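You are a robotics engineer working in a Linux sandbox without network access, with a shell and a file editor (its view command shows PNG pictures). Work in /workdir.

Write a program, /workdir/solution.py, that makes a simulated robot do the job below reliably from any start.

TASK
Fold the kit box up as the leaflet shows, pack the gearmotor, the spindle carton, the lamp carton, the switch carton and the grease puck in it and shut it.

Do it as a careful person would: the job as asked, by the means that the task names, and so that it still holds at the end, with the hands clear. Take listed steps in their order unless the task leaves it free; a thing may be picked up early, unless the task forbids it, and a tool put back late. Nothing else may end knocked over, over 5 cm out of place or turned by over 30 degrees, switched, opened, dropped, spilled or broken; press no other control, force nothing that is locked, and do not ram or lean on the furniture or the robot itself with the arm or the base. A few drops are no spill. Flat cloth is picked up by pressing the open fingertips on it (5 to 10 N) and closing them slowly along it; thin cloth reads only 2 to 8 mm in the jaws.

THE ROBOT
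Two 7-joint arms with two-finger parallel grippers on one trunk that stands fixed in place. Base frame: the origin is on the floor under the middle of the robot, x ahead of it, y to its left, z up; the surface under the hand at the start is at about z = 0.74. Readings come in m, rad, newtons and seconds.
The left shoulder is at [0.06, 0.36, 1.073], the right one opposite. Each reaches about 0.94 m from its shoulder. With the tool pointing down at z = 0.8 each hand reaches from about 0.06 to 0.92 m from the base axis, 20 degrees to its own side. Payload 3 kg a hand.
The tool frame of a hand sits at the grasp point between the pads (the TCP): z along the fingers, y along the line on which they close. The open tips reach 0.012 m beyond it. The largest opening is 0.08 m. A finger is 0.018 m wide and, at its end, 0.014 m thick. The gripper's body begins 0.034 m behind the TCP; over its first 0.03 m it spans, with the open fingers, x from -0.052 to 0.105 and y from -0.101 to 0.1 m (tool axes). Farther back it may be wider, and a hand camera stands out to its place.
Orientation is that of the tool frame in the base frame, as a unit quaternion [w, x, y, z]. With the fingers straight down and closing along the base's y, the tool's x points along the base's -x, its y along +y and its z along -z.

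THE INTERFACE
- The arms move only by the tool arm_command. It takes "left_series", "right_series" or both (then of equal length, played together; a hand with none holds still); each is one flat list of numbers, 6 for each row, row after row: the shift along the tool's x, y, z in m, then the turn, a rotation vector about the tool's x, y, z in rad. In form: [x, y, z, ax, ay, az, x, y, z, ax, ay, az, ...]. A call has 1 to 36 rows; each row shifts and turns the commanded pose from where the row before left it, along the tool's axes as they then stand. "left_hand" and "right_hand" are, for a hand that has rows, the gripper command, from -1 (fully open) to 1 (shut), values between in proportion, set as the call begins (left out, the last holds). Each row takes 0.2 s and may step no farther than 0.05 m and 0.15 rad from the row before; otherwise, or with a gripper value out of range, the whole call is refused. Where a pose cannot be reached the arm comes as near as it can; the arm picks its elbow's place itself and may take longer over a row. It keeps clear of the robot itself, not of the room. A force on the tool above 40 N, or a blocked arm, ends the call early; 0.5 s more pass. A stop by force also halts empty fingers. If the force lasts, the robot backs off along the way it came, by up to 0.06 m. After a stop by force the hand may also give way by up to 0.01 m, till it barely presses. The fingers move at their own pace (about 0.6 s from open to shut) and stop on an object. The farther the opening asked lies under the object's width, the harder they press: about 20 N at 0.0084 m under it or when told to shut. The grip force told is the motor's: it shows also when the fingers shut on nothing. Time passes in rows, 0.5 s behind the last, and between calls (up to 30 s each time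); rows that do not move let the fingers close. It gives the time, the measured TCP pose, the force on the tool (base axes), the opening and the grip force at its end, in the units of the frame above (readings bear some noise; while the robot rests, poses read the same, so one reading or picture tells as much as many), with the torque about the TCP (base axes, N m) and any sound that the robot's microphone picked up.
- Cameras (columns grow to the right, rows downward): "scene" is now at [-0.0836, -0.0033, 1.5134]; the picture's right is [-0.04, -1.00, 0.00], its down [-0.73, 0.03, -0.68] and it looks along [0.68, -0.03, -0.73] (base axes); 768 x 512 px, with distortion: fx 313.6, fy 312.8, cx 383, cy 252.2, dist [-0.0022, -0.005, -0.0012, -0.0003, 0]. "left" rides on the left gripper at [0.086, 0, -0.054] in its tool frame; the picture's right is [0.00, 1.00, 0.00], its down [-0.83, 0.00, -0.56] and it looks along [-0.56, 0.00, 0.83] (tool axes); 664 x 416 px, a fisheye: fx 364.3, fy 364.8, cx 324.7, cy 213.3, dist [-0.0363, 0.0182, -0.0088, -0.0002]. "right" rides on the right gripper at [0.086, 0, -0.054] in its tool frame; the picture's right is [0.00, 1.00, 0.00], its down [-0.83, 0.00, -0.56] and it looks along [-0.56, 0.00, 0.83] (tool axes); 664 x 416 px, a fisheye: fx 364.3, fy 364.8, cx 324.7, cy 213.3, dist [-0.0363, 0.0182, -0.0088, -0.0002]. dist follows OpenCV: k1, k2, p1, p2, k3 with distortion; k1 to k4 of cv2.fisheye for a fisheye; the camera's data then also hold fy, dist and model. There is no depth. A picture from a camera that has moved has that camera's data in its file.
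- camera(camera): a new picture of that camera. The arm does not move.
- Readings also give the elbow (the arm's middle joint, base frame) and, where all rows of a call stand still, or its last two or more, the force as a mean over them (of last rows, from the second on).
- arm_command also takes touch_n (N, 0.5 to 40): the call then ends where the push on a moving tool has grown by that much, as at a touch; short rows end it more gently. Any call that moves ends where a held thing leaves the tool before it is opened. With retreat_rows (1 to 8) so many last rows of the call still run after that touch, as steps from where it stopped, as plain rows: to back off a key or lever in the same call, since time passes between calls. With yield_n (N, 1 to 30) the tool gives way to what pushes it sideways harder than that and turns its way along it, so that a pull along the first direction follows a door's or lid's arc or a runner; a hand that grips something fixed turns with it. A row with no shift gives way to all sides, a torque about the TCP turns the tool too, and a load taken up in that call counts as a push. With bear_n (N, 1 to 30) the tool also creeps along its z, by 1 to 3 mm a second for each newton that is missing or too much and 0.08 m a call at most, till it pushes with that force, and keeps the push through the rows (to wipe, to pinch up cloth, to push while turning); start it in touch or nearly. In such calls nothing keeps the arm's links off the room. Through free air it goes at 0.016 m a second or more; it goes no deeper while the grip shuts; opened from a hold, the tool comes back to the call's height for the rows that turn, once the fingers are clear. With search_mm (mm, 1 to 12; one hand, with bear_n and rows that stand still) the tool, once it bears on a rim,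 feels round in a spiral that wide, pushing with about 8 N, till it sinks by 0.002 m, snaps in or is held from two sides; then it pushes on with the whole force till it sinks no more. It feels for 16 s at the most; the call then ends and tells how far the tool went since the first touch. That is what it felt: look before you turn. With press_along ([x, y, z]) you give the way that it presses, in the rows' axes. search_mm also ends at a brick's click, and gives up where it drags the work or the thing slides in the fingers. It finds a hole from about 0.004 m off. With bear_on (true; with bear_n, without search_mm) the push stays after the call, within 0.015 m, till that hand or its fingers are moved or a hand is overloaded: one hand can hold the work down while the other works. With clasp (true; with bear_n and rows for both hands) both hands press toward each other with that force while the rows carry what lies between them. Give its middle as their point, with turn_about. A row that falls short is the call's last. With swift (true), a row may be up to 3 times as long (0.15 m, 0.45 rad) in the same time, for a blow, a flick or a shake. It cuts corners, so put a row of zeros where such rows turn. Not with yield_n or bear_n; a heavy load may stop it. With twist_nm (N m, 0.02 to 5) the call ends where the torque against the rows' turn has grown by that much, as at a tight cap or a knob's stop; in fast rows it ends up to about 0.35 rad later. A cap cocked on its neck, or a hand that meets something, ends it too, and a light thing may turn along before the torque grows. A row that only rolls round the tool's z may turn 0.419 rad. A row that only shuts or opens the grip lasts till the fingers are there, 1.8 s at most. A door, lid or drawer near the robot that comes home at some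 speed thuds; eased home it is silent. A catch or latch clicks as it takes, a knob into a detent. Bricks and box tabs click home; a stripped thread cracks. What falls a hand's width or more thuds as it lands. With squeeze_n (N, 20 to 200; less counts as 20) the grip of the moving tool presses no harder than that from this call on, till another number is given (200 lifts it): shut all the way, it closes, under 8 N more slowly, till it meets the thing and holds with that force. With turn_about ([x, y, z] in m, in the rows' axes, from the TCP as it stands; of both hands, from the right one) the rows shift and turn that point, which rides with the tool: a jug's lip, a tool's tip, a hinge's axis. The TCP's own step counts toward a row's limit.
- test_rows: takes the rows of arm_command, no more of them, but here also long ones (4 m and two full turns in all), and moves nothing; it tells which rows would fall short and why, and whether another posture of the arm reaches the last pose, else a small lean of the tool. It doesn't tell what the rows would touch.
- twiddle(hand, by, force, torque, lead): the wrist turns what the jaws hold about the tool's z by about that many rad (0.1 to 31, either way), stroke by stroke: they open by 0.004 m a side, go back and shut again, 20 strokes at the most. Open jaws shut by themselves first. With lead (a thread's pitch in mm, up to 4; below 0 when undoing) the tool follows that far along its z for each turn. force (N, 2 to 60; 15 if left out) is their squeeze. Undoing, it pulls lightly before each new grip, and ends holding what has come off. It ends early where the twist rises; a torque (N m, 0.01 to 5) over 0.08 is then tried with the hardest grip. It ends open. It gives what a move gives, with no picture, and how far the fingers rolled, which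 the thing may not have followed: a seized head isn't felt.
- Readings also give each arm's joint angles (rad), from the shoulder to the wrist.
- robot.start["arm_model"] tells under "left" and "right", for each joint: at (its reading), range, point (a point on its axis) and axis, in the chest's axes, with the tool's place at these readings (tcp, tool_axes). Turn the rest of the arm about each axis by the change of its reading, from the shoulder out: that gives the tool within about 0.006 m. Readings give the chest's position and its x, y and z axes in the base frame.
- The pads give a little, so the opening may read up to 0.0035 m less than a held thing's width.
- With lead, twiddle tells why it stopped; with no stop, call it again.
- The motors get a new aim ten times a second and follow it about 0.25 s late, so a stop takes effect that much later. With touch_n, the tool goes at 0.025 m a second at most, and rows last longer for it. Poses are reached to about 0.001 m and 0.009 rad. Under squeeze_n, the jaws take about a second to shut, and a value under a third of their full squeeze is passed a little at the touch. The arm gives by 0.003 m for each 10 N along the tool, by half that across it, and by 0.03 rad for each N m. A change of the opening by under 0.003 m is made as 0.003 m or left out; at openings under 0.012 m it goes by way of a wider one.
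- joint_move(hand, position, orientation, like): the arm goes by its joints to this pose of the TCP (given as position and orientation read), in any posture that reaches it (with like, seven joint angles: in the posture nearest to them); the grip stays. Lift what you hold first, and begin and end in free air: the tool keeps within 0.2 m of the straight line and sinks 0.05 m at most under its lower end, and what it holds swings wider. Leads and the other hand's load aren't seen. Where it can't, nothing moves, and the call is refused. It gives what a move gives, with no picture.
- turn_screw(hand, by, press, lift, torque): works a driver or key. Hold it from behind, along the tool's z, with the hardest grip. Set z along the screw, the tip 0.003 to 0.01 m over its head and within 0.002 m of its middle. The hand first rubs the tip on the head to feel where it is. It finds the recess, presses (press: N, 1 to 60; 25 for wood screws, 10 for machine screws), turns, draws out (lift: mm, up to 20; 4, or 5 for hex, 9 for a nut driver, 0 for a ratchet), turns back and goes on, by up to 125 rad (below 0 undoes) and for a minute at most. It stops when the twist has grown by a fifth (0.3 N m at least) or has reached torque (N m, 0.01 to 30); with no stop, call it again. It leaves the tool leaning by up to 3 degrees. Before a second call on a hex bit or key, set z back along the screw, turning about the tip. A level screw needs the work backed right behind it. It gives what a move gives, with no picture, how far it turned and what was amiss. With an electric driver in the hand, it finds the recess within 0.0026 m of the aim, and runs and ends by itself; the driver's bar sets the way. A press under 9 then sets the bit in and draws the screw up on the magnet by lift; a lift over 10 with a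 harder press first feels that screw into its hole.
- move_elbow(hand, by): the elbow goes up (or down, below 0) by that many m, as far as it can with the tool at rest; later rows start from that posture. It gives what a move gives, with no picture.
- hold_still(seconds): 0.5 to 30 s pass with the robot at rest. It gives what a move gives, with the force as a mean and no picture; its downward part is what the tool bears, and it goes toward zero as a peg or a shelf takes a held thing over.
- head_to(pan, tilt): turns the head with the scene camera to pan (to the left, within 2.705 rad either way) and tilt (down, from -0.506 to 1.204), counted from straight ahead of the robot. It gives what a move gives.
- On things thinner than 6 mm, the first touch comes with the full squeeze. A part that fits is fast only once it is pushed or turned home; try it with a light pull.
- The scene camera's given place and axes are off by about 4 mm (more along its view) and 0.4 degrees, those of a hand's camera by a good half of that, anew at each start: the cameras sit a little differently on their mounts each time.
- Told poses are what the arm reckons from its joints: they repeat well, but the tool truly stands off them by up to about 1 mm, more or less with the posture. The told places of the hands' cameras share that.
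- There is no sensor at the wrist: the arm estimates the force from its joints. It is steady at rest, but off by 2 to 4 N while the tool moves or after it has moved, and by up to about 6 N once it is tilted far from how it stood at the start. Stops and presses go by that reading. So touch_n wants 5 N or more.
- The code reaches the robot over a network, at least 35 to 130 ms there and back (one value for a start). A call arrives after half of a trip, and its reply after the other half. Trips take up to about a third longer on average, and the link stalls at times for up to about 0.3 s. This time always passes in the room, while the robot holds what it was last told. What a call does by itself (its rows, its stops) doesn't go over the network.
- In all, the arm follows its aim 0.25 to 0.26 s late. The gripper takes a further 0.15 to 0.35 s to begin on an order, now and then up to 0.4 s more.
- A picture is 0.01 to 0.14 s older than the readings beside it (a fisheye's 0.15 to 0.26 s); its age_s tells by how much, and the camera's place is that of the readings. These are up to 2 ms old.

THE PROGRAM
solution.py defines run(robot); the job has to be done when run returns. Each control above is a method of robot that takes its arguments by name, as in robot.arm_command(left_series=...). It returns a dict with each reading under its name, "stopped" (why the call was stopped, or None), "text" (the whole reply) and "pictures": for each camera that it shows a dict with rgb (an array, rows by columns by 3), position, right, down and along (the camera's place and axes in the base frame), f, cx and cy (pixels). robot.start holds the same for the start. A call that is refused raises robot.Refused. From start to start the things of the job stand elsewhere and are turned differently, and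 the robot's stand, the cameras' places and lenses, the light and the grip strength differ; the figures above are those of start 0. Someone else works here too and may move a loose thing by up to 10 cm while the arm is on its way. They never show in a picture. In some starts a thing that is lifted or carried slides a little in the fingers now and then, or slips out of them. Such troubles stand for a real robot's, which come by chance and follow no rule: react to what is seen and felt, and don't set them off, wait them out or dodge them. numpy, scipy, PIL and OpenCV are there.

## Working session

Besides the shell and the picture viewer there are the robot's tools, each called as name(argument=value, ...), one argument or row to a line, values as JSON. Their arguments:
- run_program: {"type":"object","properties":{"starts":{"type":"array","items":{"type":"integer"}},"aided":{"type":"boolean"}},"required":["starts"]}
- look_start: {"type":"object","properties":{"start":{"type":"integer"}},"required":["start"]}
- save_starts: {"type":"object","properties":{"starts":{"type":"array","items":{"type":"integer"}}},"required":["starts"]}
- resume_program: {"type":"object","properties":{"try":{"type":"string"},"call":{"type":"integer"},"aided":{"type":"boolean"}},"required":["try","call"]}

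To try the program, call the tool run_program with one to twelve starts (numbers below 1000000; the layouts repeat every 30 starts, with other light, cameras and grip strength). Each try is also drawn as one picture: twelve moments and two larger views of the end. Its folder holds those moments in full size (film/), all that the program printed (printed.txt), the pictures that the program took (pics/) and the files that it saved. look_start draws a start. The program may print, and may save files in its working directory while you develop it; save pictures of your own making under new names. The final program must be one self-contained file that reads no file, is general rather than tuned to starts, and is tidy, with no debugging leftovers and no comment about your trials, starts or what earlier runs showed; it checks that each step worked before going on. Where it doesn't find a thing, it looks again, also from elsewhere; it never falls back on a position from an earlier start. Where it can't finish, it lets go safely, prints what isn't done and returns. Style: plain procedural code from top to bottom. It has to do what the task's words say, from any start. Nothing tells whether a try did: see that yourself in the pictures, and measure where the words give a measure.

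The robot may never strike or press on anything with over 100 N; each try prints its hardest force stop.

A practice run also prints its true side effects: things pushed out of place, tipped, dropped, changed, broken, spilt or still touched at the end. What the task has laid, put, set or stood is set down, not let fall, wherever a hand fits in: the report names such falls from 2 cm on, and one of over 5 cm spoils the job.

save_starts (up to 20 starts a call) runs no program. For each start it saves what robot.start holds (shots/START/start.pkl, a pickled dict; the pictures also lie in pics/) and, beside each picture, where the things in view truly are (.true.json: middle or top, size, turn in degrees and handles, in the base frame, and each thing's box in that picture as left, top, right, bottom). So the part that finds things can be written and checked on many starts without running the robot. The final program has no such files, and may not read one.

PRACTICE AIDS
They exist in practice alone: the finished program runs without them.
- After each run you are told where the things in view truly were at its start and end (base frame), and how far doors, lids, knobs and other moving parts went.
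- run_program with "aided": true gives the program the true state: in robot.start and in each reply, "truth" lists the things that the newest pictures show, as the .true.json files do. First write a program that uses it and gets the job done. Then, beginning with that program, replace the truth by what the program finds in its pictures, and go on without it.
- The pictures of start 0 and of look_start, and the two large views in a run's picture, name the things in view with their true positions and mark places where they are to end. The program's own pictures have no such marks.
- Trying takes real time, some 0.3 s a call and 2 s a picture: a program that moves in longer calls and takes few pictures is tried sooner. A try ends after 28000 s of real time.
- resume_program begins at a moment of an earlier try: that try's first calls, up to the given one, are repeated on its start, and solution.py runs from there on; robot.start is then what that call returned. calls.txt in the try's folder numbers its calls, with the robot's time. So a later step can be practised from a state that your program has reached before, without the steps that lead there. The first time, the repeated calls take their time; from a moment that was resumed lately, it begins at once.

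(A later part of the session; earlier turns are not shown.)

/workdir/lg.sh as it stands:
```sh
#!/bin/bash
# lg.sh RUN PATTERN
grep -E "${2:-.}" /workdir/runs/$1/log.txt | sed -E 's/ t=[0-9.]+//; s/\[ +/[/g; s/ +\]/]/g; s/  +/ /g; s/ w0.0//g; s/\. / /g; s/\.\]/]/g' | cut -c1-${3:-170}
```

run_program(
  starts=[6,60,67,68,69,71],
  aided=true,
)

```text
start 6: the program ran to its end; ended at 785 s after 379 calls; force stops 0; side effects: none; picture: runs/063_start6/film.png
truly, at the start (base frame, m): kit box middle [0.5, -0.148, 0.741], turned 14.0 degrees; gearmotor middle [0.454, 0.359, 0.756], turned -20.0 degrees; kit box inside top [0.5, -0.147, 0.743], turned 14.0 degrees; spindle carton middle [0.338, -0.429, 0.757], turned -20.0 degrees; lamp carton middle [0.443, -0.455, 0.756], turned 1.0 degrees; switch carton middle [0.65, -0.511, 0.751], turned 99.0 degrees; grease puck middle [0.549, 0.367, 0.755], turned -164.0 degrees; kit box inner wall middle [0.544, -0.323, 0.741], turned to 0.0 degrees (shut 90.0, open 0.0); kit box wall top middle [0.537, -0.297, 0.741], turned to -0.0 degrees (shut 90.0, open 0.0); kit box front wall middle [0.531, -0.27, 0.741], turned to -0.0 degrees (shut 90.0, open 0.0); kit box right front ear middle [0.648, -0.243, 0.741], turned to -0.0 degrees (shut 90.0, open 0.0); leaflet middle [0.785, -0.204, 0.873], turned -96.0 degrees; kit box left front ear middle [0.414, -0.301, 0.741], turned to -0.0 degrees (shut 90.0, open 0.0); kit box right lid wing middle [0.547, 0.121, 0.741], turned to 0.0 degrees (shut 90.0, open 0.0); kit box right back ear middle [0.586, 0.002, 0.741], turned to 0.0 degrees (shut 90.0, open 0.0); kit box right side middle [0.617, -0.119, 0.741], turned to 0.0 degrees (shut 90.0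, open 0.0)
truly, at the end (base frame, m): kit box wall top middle [0.492, -0.21, 0.79], turned to 88.1 degrees (shut 90.0, open 0.0); kit box front wall middle [0.492, -0.213, 0.766], turned to 89.4 degrees (shut 90.0, open 0.0); kit box inner wall middle [0.491, -0.206, 0.766], turned to 91.0 degrees (shut 90.0, open 0.0); kit box lid middle [0.488, -0.104, 0.788], turned to 93.6 degrees (shut 90.0, open 0.0); kit box left lid wing middle [0.398, -0.11, 0.769], turned to 96.0 degrees (shut 90.0, open 0.0); kit box left side middle [0.392, -0.114, 0.766], turned to 89.4 degrees (shut 90.0, open 0.0)
truly, parts that move: kit box inner wall turns from 90 (shut) to 0 (open) degrees: 0 at the start, 0 to 109.2 on the way, 91 at the end; kit box wall top turns from 90 (shut) to 0 (open) degrees: -0 at the start, -0.1 to 96.7 on the way, 88.1 at the end; kit box front wall turns from 90 (shut) to 0 (open) degrees: -0 at the start, -0 to 90 on the way, 89.4 at the end; kit box right front ear turns from 90 (shut) to 0 (open) degrees: -0 at the start, -41.7 to 168.4 on the way, 89.6 at the end; kit box left front ear turns from 90 (shut) to 0 (open) degrees: -0 at the start, -27.9 to 172 on the way, 89.6 at the end; kit box right lid wing turns from 90 (shut) to 0 (open) degrees: 0 at the start, 0 to 172 on the way, 97 at the end; kit box right back ear turns from 90 (shut) to 0 (open) degrees: 0 at the start, -41.7 to 169.2 on the way, 89.5 at the end; kit box right side turns from 90 (shut) to 0 (open) degrees: 0 at the start, 0 to 150.2 on the way, 89.4 at the end
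The box is folded, packed and shut.

start 60: the program ran to its end; ended at 370 s after 181 calls; force stops 3, the hardest at 52 N; side effects: none; picture: runs/063_start60/film.png
truly, at the start (base frame, m): kit box middle [0.569, -0.083, 0.741], turned -26.0 degrees; gearmotor middle [0.513, 0.371, 0.756], turned 122.0 degrees; kit box inside top [0.57, -0.082, 0.743], turned -26.0 degrees; spindle carton middle [0.825, -0.374, 0.757], turned -79.0 degrees; lamp carton middle [0.492, -0.538, 0.756], turned -132.0 degrees; switch carton middle [0.437, -0.423, 0.751], turned -100.0 degrees; grease puck middle [0.609, 0.35, 0.755], turned -113.0 degrees; kit box inner wall middle [0.489, -0.245, 0.741], turned to 0.0 degrees (shut 90.0, open 0.0); kit box wall top middle [0.501, -0.221, 0.741], turned to -0.0 degrees (shut 90.0, open 0.0); kit box front wall middle [0.513, -0.196, 0.741], turned to -0.0 degrees (shut 90.0, open 0.0); kit box right front ear middle [0.621, -0.251, 0.741], turned to -0.0 degrees (shut 90.0, open 0.0); kit box left front ear middle [0.405, -0.144, 0.741], turned to -0.0 degrees (shut 90.0, open 0.0); kit box left lid wing middle [0.58, 0.189, 0.741], turned to 0.0 degrees (shut 90.0, open 0.0); kit box left back ear middle [0.517, 0.082, 0.741], turned to 0.0 degrees (shut 90.0, open 0.0); kit box lid middle [0.678, 0.137, 0.741], turned to 0.0 degrees (shut 90.0, open 0.0); kit box back wall middle [0.625, 0.029, 0.741], turned to -0.0 degrees (shut 90.0, open 0.0)
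truly, at the end (base frame, m): kit box middle [0.559, -0.121, 0.741], turned -2.0 degrees; gearmotor middle [0.501, 0.456, 0.756], turned 122.0 degrees; kit box inside top [0.559, -0.119, 0.743], turned -2.0 degrees; spindle carton middle [0.825, -0.374, 0.757], turned -79.0 degrees; lamp carton middle [0.492, -0.538, 0.756], turned -132.0 degrees; switch carton middle [0.437, -0.423, 0.751], turned -100.0 degrees; grease puck middle [0.608, 0.457, 0.755], turned -113.0 degrees; kit box wall top middle [0.553, -0.252, 0.782], turned to 51.4 degrees (shut 90.0, open 0.0); kit box inner wall middle [0.554, -0.228, 0.792], turned to 62.8 degrees (shut 90.0, open 0.0); kit box left front ear middle [0.485, -0.218, 0.768], turned to 86.0 degrees (shut 90.0, open 0.0); kit box front wall middle [0.554, -0.237, 0.76], turned to 51.4 degrees (shut 90.0, open 0.0); kit box lid flap middle [0.573, 0.241, 0.742], turned to 0.0 degrees (shut 90.0, open 0.0); kit box right front ear middle [0.624, -0.225, 0.768], turned to 84.6 degrees (shut 90.0, open 0.0); kit box left side middle [0.46, -0.117, 0.766], turned to 84.3 degrees (shut 90.0, open 0.0)
truly, parts that move: kit box inner wall turns from 90 (shut) to 0 (open) degrees: 0 at the start, 0 to 109.5 on the way, 62.8 at the end; kit box wall top turns from 90 (shut) to 0 (open) degrees: -0 at the start, -0.1 to 97.8 on the way, 51.4 at the end; kit box front wall turns from 90 (shut) to 0 (open) degrees: -0 at the start, -0 to 90.6 on the way, 51.4 at the end; kit box right front ear turns from 90 (shut) to 0 (open) degrees: -0 at the start, -36.7 to 166.6 on the way, 84.6 at the end; kit box left front ear turns from 90 (shut) to 0 (open) degrees: -0 at the start, -27.9 to 172 on the way, 86 at the end; kit box left lid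 wing turns from 90 (shut) to 0 (open) degrees: 0 at the start, 0 to 0.2 on the way, 0.2 at the end; kit box left back ear turns from 90 (shut) to 0 (open) degrees: 0 at the start, -27.9 to 171.9 on the way, 86.7 at the end; kit box lid turns from 90 (shut) to 0 (open) degrees: 0 at the start, 0 to 0.7 on the way, 0 at the end
Stopped: the inner wall's tabs did not click into their slots. Not done: folding the box, packing the parts, shutting the box.

start 67: the program ran to its end; ended at 788 s after 398 calls; force stops 1, the hardest at 40 N; side effects: none; picture: runs/063_start67/film.png
truly, at the start (base frame, m): kit box middle [0.646, -0.087, 0.742], turned 23.0 degrees; gearmotor middle [0.751, 0.361, 0.756], turned -119.0 degrees; kit box inside top [0.645, -0.085, 0.743], turned 23.0 degrees; spindle carton middle [0.477, -0.292, 0.757], turned 12.0 degrees; lamp carton middle [0.55, -0.409, 0.756], turned -39.0 degrees; switch carton middle [0.73, -0.361, 0.751], turned -109.0 degrees; grease puck middle [0.629, 0.487, 0.755], turned -175.0 degrees; kit box lid middle [0.549, 0.14, 0.741], turned to 0.0 degrees (shut 90.0, open 0.0); kit box right lid wing middle [0.649, 0.186, 0.741], turned to 0.0 degrees (shut 90.0, open 0.0); kit box lid flap middle [0.503, 0.246, 0.741], turned to 0.0 degrees (shut 90.0, open 0.0); kit box left lid wing middle [0.446, 0.099, 0.741], turned to 0.0 degrees (shut 90.0, open 0.0); kit box back wall middle [0.596, 0.029, 0.742], turned to -0.0 degrees (shut 90.0, open 0.0); kit box right back ear middle [0.707, 0.076, 0.742], turned to 0.0 degrees (shut 90.0, open 0.0); kit box left front ear middle [0.585, -0.251, 0.741], turned to 0.0 degrees (shut 90.0, open 0.0); kit box left back ear middle [0.486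, -0.019, 0.742], turned to 0.0 degrees (shut 90.0, open 0.0); kit box inner wall middle [0.716, -0.252, 0.741], turned to 0.0 degrees (shut 90.0, open 0.0)
truly, at the end (base frame, m): kit box middle [0.566, -0.113, 0.741], turned 0.0 degrees; kit box wall top middle [0.566, -0.212, 0.79], turned to 88.7 degrees (shut 90.0, open 0.0); kit box front wall middle [0.566, -0.215, 0.766], turned to 89.4 degrees (shut 90.0, open 0.0); kit box inner wall middle [0.566, -0.208, 0.766], turned to 90.5 degrees (shut 90.0, open 0.0); kit box lid flap middle [0.566, -0.203, 0.767], turned to 86.3 degrees (shut 90.0, open 0.0); kit box left side middle [0.469, -0.113, 0.766], turned to 89.6 degrees (shut 90.0, open 0.0); kit box left lid wing middle [0.475, -0.109, 0.769], turned to 93.7 degrees (shut 90.0, open 0.0)
truly, parts that move: kit box lid turns from 90 (shut) to 0 (open) degrees: 0 at the start, -1.9 to 93.4 on the way, 93.4 at the end; kit box right lid wing turns from 90 (shut) to 0 (open) degrees: 0 at the start, 0 to 172 on the way, 96.6 at the end; kit box lid flap turns from 90 (shut) to 0 (open) degrees: 0 at the start, 0 to 123.2 on the way, 86.3 at the end; kit box left lid wing turns from 90 (shut) to 0 (open) degrees: 0 at the start, 0 to 169.8 on the way, 93.7 at the end; kit box back wall turns from 90 (shut) to 0 (open) degrees: -0 at the start, -0.3 to 90.6 on the way, 87.5 at the end; kit box right back ear turns from 90 (shut) to 0 (open) degrees: 0 at the start, -28.6 to 167.9 on the way, 89.5 at the end; kit box left front ear turns from 90 (shut) to 0 (open) degrees: 0 at the start, -27.9 to 172 on the way, 89.6 at the end; kit box left back ear turns from 90 (shut) to 0 (open) degrees: 0 at the start, -27.9 to 170.8 on the way, 89.4 at the end
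The box is folded, packed and shut.

start 68: the program ran to its end; ended at 272 s after 135 calls; force stops 2, the hardest at 40 N; side effects: none; picture: runs/063_start68/film.png
truly, at the start (base frame, m): kit box middle [0.558, -0.183, 0.741], turned -6.0 degrees; gearmotor middle [0.589, 0.426, 0.756], turned 13.0 degrees; kit box inside top [0.559, -0.182, 0.743], turned -6.0 degrees; spindle carton middle [0.732, -0.545, 0.757], turned -160.0 degrees; lamp carton middle [0.604, -0.491, 0.756], turned -150.0 degrees; switch carton middle [0.856, -0.456, 0.751], turned 166.0 degrees; grease puck middle [0.573, 0.248, 0.755], turned 0.0 degrees; kit box left lid wing middle [0.476, 0.077, 0.741], turned to 0.0 degrees (shut 90.0, open 0.0); kit box inner wall middle [0.538, -0.362, 0.741], turned to 0.0 degrees (shut 90.0, open 0.0); kit box wall top middle [0.541, -0.335, 0.741], turned to -0.0 degrees (shut 90.0, open 0.0); kit box lid middle [0.586, 0.061, 0.741], turned to 0.0 degrees (shut 90.0, open 0.0); kit box left back ear middle [0.453, -0.045, 0.741], turned to 0.0 degrees (shut 90.0, open 0.0); kit box front wall middle [0.544, -0.308, 0.741], turned to -0.0 degrees (shut 90.0, open 0.0); kit box back wall middle [0.573, -0.058, 0.741], turned to -0.0 degrees (shut 90.0, open 0.0); kit box left front ear middle [0.424, -0.296, 0.741], turned to -0.0 degrees (shut 90.0, open 0.0); kit box lid flap middle [0.599, 0.177, 0.741], turned to 0.0 degrees (shut 90.0, open 0.0)
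truly, at the end (base frame, m): kit box middle [0.579, -0.111, 0.742], turned -1.0 degrees; gearmotor middle [0.589, 0.448, 0.756], turned 13.0 degrees; kit box inside top [0.579, -0.11, 0.743], turned -1.0 degrees; spindle carton middle [0.732, -0.545, 0.757], turned -160.0 degrees; lamp carton middle [0.603, -0.508, 0.756], turned -150.0 degrees; switch carton middle [0.856, -0.456, 0.751], turned 166.0 degrees; grease puck middle [0.762, 0.329, 0.755], turned 0.0 degrees; kit box inner wall middle [0.576, -0.291, 0.742], turned to 0.0 degrees (shut 90.0, open 0.0); kit box left front ear middle [0.456, -0.237, 0.742], turned to 0.4 degrees (shut 90.0, open 0.0); kit box wall top middle [0.576, -0.265, 0.742], turned to -0.0 degrees (shut 90.0, open 0.0); kit box lid flap middle [0.585, 0.251, 0.741], turned to -0.0 degrees (shut 90.0, open 0.0); kit box front wall middle [0.577, -0.237, 0.742], turned to 0.0 degrees (shut 90.0, open 0.0); kit box right front ear middle [0.683, -0.24, 0.765], turned to -13.7 degrees (shut 90.0, open 0.0); kit box left lid wing middle [0.473, 0.14, 0.742], turned to 0.0 degrees (shut 90.0, open 0.0)
truly, parts that move: kit box left lid wing turns from 90 (shut) to 0 (open) degrees: 0 at the start, 0 to 0 on the way, 0 at the end; kit box inner wall turns from 90 (shut) to 0 (open) degrees: 0 at the start, 0 to 0.1 on the way, 0 at the end; kit box wall top turns from 90 (shut) to 0 (open) degrees: -0 at the start, -0 to -0 on the way, -0 at the end; kit box lid turns from 90 (shut) to 0 (open) degrees: 0 at the start, 0 to 0 on the way, 0 at the end; kit box left back ear turns from 90 (shut) to 0 (open) degrees: 0 at the start, 0 to 0.6 on the way, 0.5 at the end; kit box front wall turns from 90 (shut) to 0 (open) degrees: -0 at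 the start, -0 to 0.2 on the way, 0 at the end; kit box back wall turns from 90 (shut) to 0 (open) degrees: -0 at the start, -0 to 0.1 on the way, -0 at the end; kit box left front ear turns from 90 (shut) to 0 (open) degrees: -0 at the start, -0 to 0.5 on the way, 0.4 at the end
Stopped: the near side would not stay folded. Not done: folding the box, packing the parts, shutting the box.

start 69: the program ran to its end; ended at 393 s after 199 calls; force stops 3, the hardest at 42 N; side effects: none; picture: runs/063_start69/film.png
truly, at the start (base frame, m): kit box middle [0.631, 0.027, 0.741], turned -13.0 degrees; gearmotor middle [0.516, 0.28, 0.756], turned 52.0 degrees; kit box inside top [0.632, 0.028, 0.743], turned -13.0 degrees; spindle carton middle [0.48, -0.311, 0.757], turned -129.0 degrees; lamp carton middle [0.814, -0.309, 0.756], turned -85.0 degrees; switch carton middle [0.587, -0.251, 0.751], turned -97.0 degrees; grease puck middle [0.475, 0.424, 0.755], turned 33.0 degrees; kit box inner wall middle [0.591, -0.149, 0.741], turned to 0.0 degrees (shut 90.0, open 0.0); kit box lid middle [0.686, 0.267, 0.741], turned to 0.0 degrees (shut 90.0, open 0.0); kit box left lid wing middle [0.579, 0.295, 0.741], turned to 0.0 degrees (shut 90.0, open 0.0); kit box wall top middle [0.597, -0.123, 0.741], turned to -0.0 degrees (shut 90.0, open 0.0); kit box left front ear middle [0.485, -0.07, 0.741], turned to -0.0 degrees (shut 90.0, open 0.0); kit box back wall middle [0.659, 0.149, 0.741], turned to -0.0 degrees (shut 90.0, open 0.0); kit box left back ear middle [0.542, 0.176, 0.741], turned to 0.0 degrees (shut 90.0, open 0.0); kit box front wall middle [0.603, -0.096, 0.741], turned to -0.0 degrees (shut 90.0, open 0.0); kit box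 lid flap middle [0.712, 0.38, 0.741], turned to 0.0 degrees (shut 90.0, open 0.0)
truly, at the end (base frame, m): kit box middle [0.596, -0.126, 0.742], turned -2.0 degrees; gearmotor middle [0.593, 0.458, 0.756], turned 52.0 degrees; kit box inside top [0.596, -0.124, 0.743], turned -2.0 degrees; spindle carton middle [0.489, -0.41, 0.757], turned -128.0 degrees; lamp carton middle [0.807, -0.388, 0.756], turned -85.0 degrees; switch carton middle [0.677, -0.41, 0.751], turned -97.0 degrees; grease puck middle [0.489, 0.446, 0.755], turned 33.0 degrees; kit box wall top middle [0.59, -0.257, 0.782], turned to 52.0 degrees (shut 90.0, open 0.0); kit box inner wall middle [0.591, -0.233, 0.792], turned to 61.7 degrees (shut 90.0, open 0.0); kit box left front ear middle [0.521, -0.224, 0.768], turned to 85.3 degrees (shut 90.0, open 0.0); kit box front wall middle [0.591, -0.243, 0.76], turned to 51.4 degrees (shut 90.0, open 0.0); kit box lid flap middle [0.611, 0.236, 0.742], turned to 0.0 degrees (shut 90.0, open 0.0); kit box right front ear middle [0.661, -0.229, 0.768], turned to 86.0 degrees (shut 90.0, open 0.0); kit box left side middle [0.497, -0.122, 0.766], turned to 84.2 degrees (shut 90.0, open 0.0)
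truly, parts that move: kit box inner wall turns from 90 (shut) to 0 (open) degrees: 0 at the start, 0 to 110.2 on the way, 61.7 at the end; kit box lid turns from 90 (shut) to 0 (open) degrees: 0 at the start, 0 to 0.6 on the way, -0 at the end; kit box left lid wing turns from 90 (shut) to 0 (open) degrees: 0 at the start, 0 to 0.1 on the way, 0.1 at the end; kit box wall top turns from 90 (shut) to 0 (open) degrees: -0 at the start, -0.1 to 97.2 on the way, 52 at the end; kit box left front ear turns from 90 (shut) to 0 (open) degrees: -0 at the start, -25.7 to 171.4 on the way, 85.3 at the end; kit box back wall turns from 90 (shut) to 0 (open) degrees: -0 at the start, -0.6 to 1 on the way, 0 at the end; kit box left back ear turns from 90 (shut) to 0 (open) degrees: 0 at the start, -25.7 to 172 on the way, 87.2 at the end; kit box front wall turns from 90 (shut) to 0 (open) degrees: -0 at the start, -0.1 to 90 on the way, 51.4 at the end
Stopped: the inner wall's tabs did not click into their slots. Not done: folding the box, packing the parts, shutting the box.

start 71: the program ran to its end; ended at 832 s after 403 calls; force stops 2, the hardest at 40 N; side effects: none; picture: runs/063_start71/film.png
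truly, at the start (base frame, m): kit box middle [0.689, -0.069, 0.741], turned 19.0 degrees; gearmotor middle [0.546, 0.35, 0.756], turned -126.0 degrees; kit box inside top [0.689, -0.067, 0.743], turned 19.0 degrees; spindle carton middle [0.535, -0.38, 0.757], turned 107.0 degrees; lamp carton middle [0.792, -0.429, 0.756], turned 109.0 degrees; switch carton middle [0.71, -0.348, 0.751], turned 22.0 degrees; grease puck middle [0.746, 0.404, 0.755], turned 60.0 degrees; kit box lid middle [0.608, 0.164, 0.741], turned to 0.0 degrees (shut 90.0, open 0.0); kit box lid flap middle [0.57, 0.273, 0.741], turned to 0.0 degrees (shut 90.0, open 0.0); kit box left lid wing middle [0.503, 0.13, 0.741], turned to 0.0 degrees (shut 90.0, open 0.0); kit box right lid wing middle [0.712, 0.203, 0.741], turned to 0.0 degrees (shut 90.0, open 0.0); kit box left front ear middle [0.617, -0.229, 0.741], turned to -0.0 degrees (shut 90.0, open 0.0); kit box back wall middle [0.648, 0.05, 0.741], turned to -0.0 degrees (shut 90.0, open 0.0); kit box left back ear middle [0.534, 0.01, 0.741], turned to 0.0 degrees (shut 90.0, open 0.0); kit box right back ear middle [0.762, 0.089, 0.741], turned to 0.0 degrees (shut 90.0, open 0.0); kit box inner wall middle [0.748, -0.239, 0.741], turned to 0.0 degrees (shut 90.0, open 0.0)
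truly, at the end (base frame, m): kit box wall top middle [0.581, -0.209, 0.79], turned to 88.2 degrees (shut 90.0, open 0.0); kit box front wall middle [0.581, -0.213, 0.766], turned to 89.4 degrees (shut 90.0, open 0.0); kit box inner wall middle [0.581, -0.206, 0.766], turned to 91.0 degrees (shut 90.0, open 0.0); kit box lid flap middle [0.581, -0.201, 0.767], turned to 86.4 degrees (shut 90.0, open 0.0); kit box left side middle [0.485, -0.111, 0.766], turned to 89.8 degrees (shut 90.0, open 0.0)
truly, parts that move: kit box lid turns from 90 (shut) to 0 (open) degrees: 0 at the start, 0 to 93.2 on the way, 93.2 at the end; kit box lid flap turns from 90 (shut) to 0 (open) degrees: 0 at the start, 0 to 123.6 on the way, 86.4 at the end; kit box left lid wing turns from 90 (shut) to 0 (open) degrees: 0 at the start, 0 to 169.2 on the way, 94.7 at the end; kit box right lid wing turns from 90 (shut) to 0 (open) degrees: 0 at the start, 0 to 172 on the way, 96.8 at the end; kit box left front ear turns from 90 (shut) to 0 (open) degrees: -0 at the start, -24.2 to 169.5 on the way, 89.6 at the end; kit box back wall turns from 90 (shut) to 0 (open) degrees: -0 at the start, -0.2 to 90.5 on the way, 87.5 at the end; kit box left back ear turns from 90 (shut) to 0 (open) degrees: 0 at the start, -24.2 to 172 on the way, 89.4 at the end; kit box right back ear turns from 90 (shut) to 0 (open) degrees: 0 at the start, -35.4 to 168 on the way, 89.5 at the end
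Stopped: the gearmotor lies outside the box. Not done: shutting the box.
```

```bash
cd /workdir && ./lg.sh 063_start60 'roll_front|lock_front|BOX' 200 | tail -50; echo ------; ./lg.sh 063_start69 'roll_front|lock_front' 200 | tail -50
```

```text
BOX q0.99 [547.6 -107.7 -0.2] err [-2.4 2.3 -0.2] 
BOX q0.98 [547.5 -111.6 -0.8] err [-1.5 1.4 0.2] fs=84/84 ffe=-13/-15 fbe=-14/-15
BOX q0.95 [549.1 -110.9 -1.9] err [-0.9 1.1 0.1] ns=83/82 nfe=-10/-11 nbe=-10/-11
BOX q0.97 [551.2 -111.1 -2.2] err [-0.8 0.9 -0.2] fs=77/75 ns=75/74 fbe=88/88 nbe=88/88
BOX q0.94 [552.3 -109.6 -2.2] err [-1.7 1.4 -0.2] fs=84/84 ns=84/83 ffe=84/84 nfe=88/88
BOX q0.94 [554 -108.8 -2.2] err [-2 1.2 -0.2] fw=21/23
[152] roll_front_wall:1184 l:[-7.6 164.9 21.7] F[1 1 2] w79.9 r:[-0.1 -232.2 26.8] F[-1 1 -1] w44.0 
[153] roll_front_wall:1185 l:[-7.2 164.6 15.1] F[-7 3 21] w79.9 
[154] roll_front_wall:1186 r:[-0.1 -137.4 96.1] F[1 -2 0] w43.7 
[155] roll_front_wall:1187 r:[0.3 -98.5 55.8] F[-5 3 11] w44.4 
[156] roll_front_wall:1188 r:[1.7 -96.9 57.5] F[0 1 5] w44.0 STOP stopped in row 4 (right hand): the force on the tool passed its limit at 52 N (the readings are from 
[157] roll_front_wall:1188 l:[-5 164.8 15.1] F[-1 2 21] w79.9 r:[-0.7 -98 22.1] F[-1 3 3] w44.4 
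[158] roll_front_wall:1189 r:[-0.9 -94.2 21.5] F[-1 0 -1] w26.6 STOP stopped in row 1 (right hand): the held thing left the tool; the commanded pose is now the measured 
[159] lock_front_wall:1211 l:[-4.8 166.1 15] F[-1 4 20] w79.9 r:[0.1 -99.3 22.7] F[-3 -14 2] w10.4 g16 
[160] lock_front_wall:1216 l:[-4.6 166.6 15.3] F[0 0 1] w79.9 r:[0.1 -98.6 22.7] F[-1 0 -1] w8.9 g37 STOP stopped in row 1 (left hand): the force on the tool passed its limit at 40 N (the readings are
[161] lock_front_wall:1216 l:[-7.4 165.3 19.3] F[0 0 -3] w79.9 r:[0.1 -97.9 23.2] F[-2 0 0] w8.9 g37 
[162] lock_front_wall:1219 r:[0.6 -97.6 22.5] F[-10 -3 22] w8.9 g37 
[163] lock_front_wall:1220 r:[0.7 -97.5 22.9] F[-1 0 0] w30.3 
[164] lock_front_wall:1221 r:[0.3 -98 23.2] F[0 0 -2] w30.3 g3 
[165] lock_front_wall:1211 l:[-6.6 165.4 15.1] F[-5 6 21] w79.9 r:[0.5 -99.5 23.1] F[-1 -11 0] w8.9 g37 
[166] lock_front_wall:1216 l:[-7.8 164.9 19.5] F[0 0 -2] w79.9 r:[0.3 -97.8 22.7] F[-1 -1 0] w8.9 g37 
[167] lock_front_wall:1219 r:[0.7 -97.6 19.2] F[-5 -3 16] w8.9 g37 
[168] lock_front_wall:1220 r:[0.7 -97.6 19.2] F[-2 -2 0] w30.0 
[169] lock_front_wall:1221 r:[0 -97.9 22.8] F[-2 -1 0] w30.0 
[170] lock_front_wall:1211 l:[-7.8 164.9 15.3] F[-9 5 22] w79.9 r:[0.4 -97.3 23.2] F[-2 -8 0] w8.9 g37 
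[171] lock_front_wall:1216 l:[-7.7 164.9 19.4] F[0 -1 -2] w79.9 r:[0.1 -97.8 22.8] F[-2 -1 0] w8.9 g37 
[172] lock_front_wall:1219 r:[0.4 -97.6 22.5] F[-11 -5 24] w8.9 g37 
[173] lock_front_wall:1220 r:[0.5 -97.5 22.7] F[-2 -1 1] w30.0 
[174] lock_front_wall:1221 r:[-0.3 -98 22.8] F[0 0 0] w30.3 
[175] roll_front_wall:1195 r:[-0.1 -105.1 23.1] F[1 -1 1] w79.9 
------
[171] roll_front_wall:1184 l:[-8 164.4 22.8] F[2 0 -1] w79.4 r:[-0.2 -232.4 28.2] F[0 -2 4] w44.3 
[172] roll_front_wall:1185 l:[-7 164.3 15.8] F[-6 4 18] w79.4 
[173] roll_front_wall:1186 r:[-0.1 -138.2 96.8] F[0 -3 3] w44.2 
[174] roll_front_wall:1187 r:[0.1 -99.6 54.6] F[-4 0 11] w44.5 
[175] roll_front_wall:1188 r:[0.5 -96.3 25.1] F[0 2 8] w44.6 
[176] roll_front_wall:1189 r:[-0.1 -90.8 24.5] F[0 2 5] w25.9 
[177] lock_front_wall:1211 l:[-6.6 164.2 16.2] F[1 2 2] w79.4 r:[0.5 -91.6 26.2] F[-1 1 5] w8.9 g45 STOP stopped in row 1 (left hand): the force on the tool passed its limit at 40 N (the readings are 
[178] lock_front_wall:1211 l:[-6.3 164 15.9] F[-5 4 22] w79.4 r:[0.5 -91.6 26.2] F[0 5 11] w8.9 g45 
[179] lock_front_wall:1216 l:[-8 164.9 19.5] F[1 2 -1] w79.4 r:[1.1 -96 25.9] F[0 5 11] w8.9 g45 
[180] lock_front_wall:1219 r:[2.1 -96.3 25.8] F[-1 0 4] w8.9 g45 STOP stopped in row 6 (right hand): the force on the tool passed its limit at 42 N (the readings are from 
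[181] lock_front_wall:1220 r:[1.6 -96.1 18.6] F[-5 0 20] w29.9 
[182] lock_front_wall:1221 r:[-0.4 -97.8 21.8] F[0 0 0] w30.2 
[183] lock_front_wall:1211 l:[-6.3 165.7 16.4] F[-1 2 -1] w79.4 r:[-0.2 -97.8 22] F[0 0 0] w9.1 g26 STOP stopped in row 4 (left hand): the force on the tool passed its limit at 40 N (the readings are 
[184] lock_front_wall:1211 l:[-6.1 165.4 16] F[-5 8 20] w79.4 r:[0.8 -97.7 23.1] F[-2 -9 0] w8.9 g45 
[185] lock_front_wall:1216 l:[-8.3 164.9 18.4] F[0 1 -2] w79.4 r:[0.9 -97.5 23.5] F[1 0 0] w8.9 g45 
[186] lock_front_wall:1219 r:[0.7 -97.3 19.6] F[-5 -3 16] w8.9 g45 
[187] lock_front_wall:1220 r:[0.7 -97.3 19.5] F[1 -1 1] w29.9 
[188] lock_front_wall:1221 r:[0.3 -97.4 23] F[0 -1 0] w29.9 
[189] lock_front_wall:1211 l:[-7.3 164.8 15.9] F[-7 6 21] w79.6 r:[0.4 -96.9 23.5] F[0 -8 0] w8.9 g45 
[190] lock_front_wall:1216 l:[-7.8 164.7 18.5] F[2 2 -2] w79.4 r:[0.3 -97.6 22.9] F[0 -1 1] w8.9 g45 
[191] lock_front_wall:1219 r:[1 -97.4 22.8] F[-10 -4 24] w8.9 g45 
[192] lock_front_wall:1220 r:[0.7 -97.4 21.8] F[-1 0 2] w30.0 
[193] lock_front_wall:1221 r:[0.3 -97.7 22.5] F[-2 -1 0] w30.4 g2 
[194] roll_front_wall:1195 r:[0.4 -105.6 22.7] F[-2 -2 1] w79.6 
```

```bash
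cd /workdir && ./lg.sh 063_start68 'fold_panel|BOX|let_go' 200 | tail -60; echo; ./lg.sh 063_start71 'PART|BOX' | tail -22
```

```text
BOX q1.00 [579.3 -110.5 0.3] err [0.3 -1.5 0.3] 
[67] fold_panel:1034 l:[-48.3 23.7 24.1] F[-1 -2 1] r:[157.8 -6.2 23.3] F[-1 2 -1] 
[68] fold_panel:1035 l:[-48.6 23.7 17.3] F[-5 4 23] r:[157 -5.7 15.7] F[-4 0 7] 
[69] fold_panel:1037 r:[152.9 -7.9 16.4] F[12 1 0] 
[70] fold_panel:1039 r:[150 -10 17.8] F[19 -1 0] 
[71] fold_panel:1051 r:[134.7 -9.9 49.6] F[11 -4 5] 
[72] fold_panel:1054 r:[155.9 -5.1 22.6] F[2 1 3] 
[73] fold_panel:1066 r:[71.6 -4 38.8] F[6 1 15] 
[74] fold_panel:1069 hold_still 
[75] fold_panel:1072 r:[127.6 -4.2 64.5] F[-1 1 1] 
[76] let_go:1004 l:[-48.4 24 37.3] F[1 -1 2] 
BOX q0.99 [576.3 -112.4 -0.7] err [-1.7 -1.4 0.3] fs=84/84 ffe=-12/-14 fbe=-13/-14
[83] fold_panel:1034 l:[-156.3 6.9 23] F[-1 -1 0] r:[48.6 -9.5 26] F[0 0 1] 
[84] fold_panel:1035 l:[-156.8 7.2 12.8] F[-1 -1 0] r:[48.9 -9.1 17] F[-8 -1 20] 
[85] fold_panel:1037 l:[-154.3 7.1 12.7] F[-16 3 7] 
[86] fold_panel:1039 l:[-154.1 7 12.8] F[-31 7 12] 
[87] fold_panel:1051 l:[-128.9 7.5 40.2] F[-1 0 0] 
[88] fold_panel:1054 l:[-160.4 8.3 20.1] F[0 -1 2] 
[89] fold_panel:1066 l:[-73.3 7.4 27.6] F[-1 -2 2] 
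[90] fold_panel:1069 hold_still 
[91] fold_panel:1072 l:[-134.5 7.9 63.1] F[0 -3 1] 
[92] let_go:1004 r:[48.3 -8.8 40.3] F[0 0 2] 
BOX q0.98 [577.1 -111.7 -0.8] err [-0.9 -0.7 0.2] ns=1/0 nfe=2/0 nbe=0/1
[100] fold_panel:1034 l:[-157.5 7.6 23.3] F[-1 -1 1] r:[47.8 -8.1 25.2] F[0 1 1] 
[101] fold_panel:1035 l:[-157.7 7.7 13.1] F[-1 -1 1] r:[48.3 -7.8 17.1] F[-6 -2 18] 
[102] fold_panel:1037 l:[-155.3 7.8 12.7] F[-18 2 9] 
[103] fold_panel:1039 l:[-155.1 7.8 12.8] F[-31 6 13] 
[104] fold_panel:1051 l:[-129.8 8.3 39.3] F[1 -1 0] 
[105] fold_panel:1054 l:[-162.4 7.8 19.4] F[0 -2 1] 
[106] fold_panel:1066 l:[-74.6 7.5 27.6] F[0 -1 2] 
[107] fold_panel:1069 hold_still 
[108] fold_panel:1072 l:[-135.6 8.3 62.4] F[0 -2 2] 
[109] let_go:1004 r:[47.2 -8.3 40] F[0 2 1] 
BOX q0.98 [577 -112 -0.9] err [-1 -1 0.1] ns=1/0 nfe=2/0 nbe=0/0
[116] fold_panel:1034 l:[-156.8 7.4 22.4] F[-1 0 0] r:[48.1 -7.7 25.9] F[0 1 2] 
[117] fold_panel:1035 l:[-157 7.1 13.2] F[0 0 1] r:[48.3 -7.4 16.8] F[-7 -2 20] 
[118] fold_panel:1037 l:[-155.1 7.1 12.3] F[-17 4 8] 
[119] fold_panel:1039 l:[-154.9 7.1 12.4] F[-32 7 12] 
[120] fold_panel:1051 l:[-151.2 7.8 18.3] F[0 1 0] STOP stopped in row 10 (left hand): the force on the tool passed its limit at 40 N (the readings are from 
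[121] fold_panel:1051 l:[-131.6 7.7 36.3] F[-2 0 0] r:[51.1 -7.7 16.7] F[-1 1 21] 
[122] fold_panel:1054 l:[-165.1 7.4 16.7] F[0 -2 2] 
[123] fold_panel:1066 l:[-77.1 6.5 24.2] F[-1 -2 1] 
[124] fold_panel:1069 hold_still 
[125] fold_panel:1072 l:[-138 7.8 59.3] F[0 -1 1] 
[126] let_go:1004 r:[47.1 -8.6 37.2] F[0 0 2] 
BOX q0.99 [577.7 -112.7 -1] err [-1.3 -1.7 0] ns=0/0 nfe=2/0 nbe=2/0

PART switch right True miss 1.0 [679.7 -411 21.9] err [0.7 -0 -0.1]
PART switch right True miss 1.4 [535.8 -151 0.1] err [2.8 -0 0.1]
BOX q0.74 [585.3 -110.6 0] err [-0.7 -1.6 0] 
PART grease left True miss 0.4 [746.5 403.2 5.6] err [0.5 -0.8 0]
PART grease left True miss 0.8 [589.5 -146.7 -6] err [1.5 0.3 0]
BOX q0.73 [585.3 -110.7 0] err [-0.7 -1.7 0] 
BOX q0.74 [582.8 -110.7 0.2] err [1.8 0.3 0.2] bw=88/88 lid=90/93
PART gearmo scene False miss 2.8
PART gearmo left False miss 2.8
PART gearmo right True miss 2.7 [948.2 -239.3 18] err [403.2 -172.3 -71] BIG
PART spindl scene False miss 3.8
PART spindl left False miss 3.8
PART spindl right False miss 3.8
PART lamp c scene False miss 3.8
PART lamp c left False miss 3.8
PART lamp c right False miss 3.8
PART switch scene False miss 3.8
PART switch left False miss 3.8
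PART switch right False miss 3.8
PART grease scene False miss 2.8
PART grease left False miss 2.8
PART grease right False miss 2.8
```

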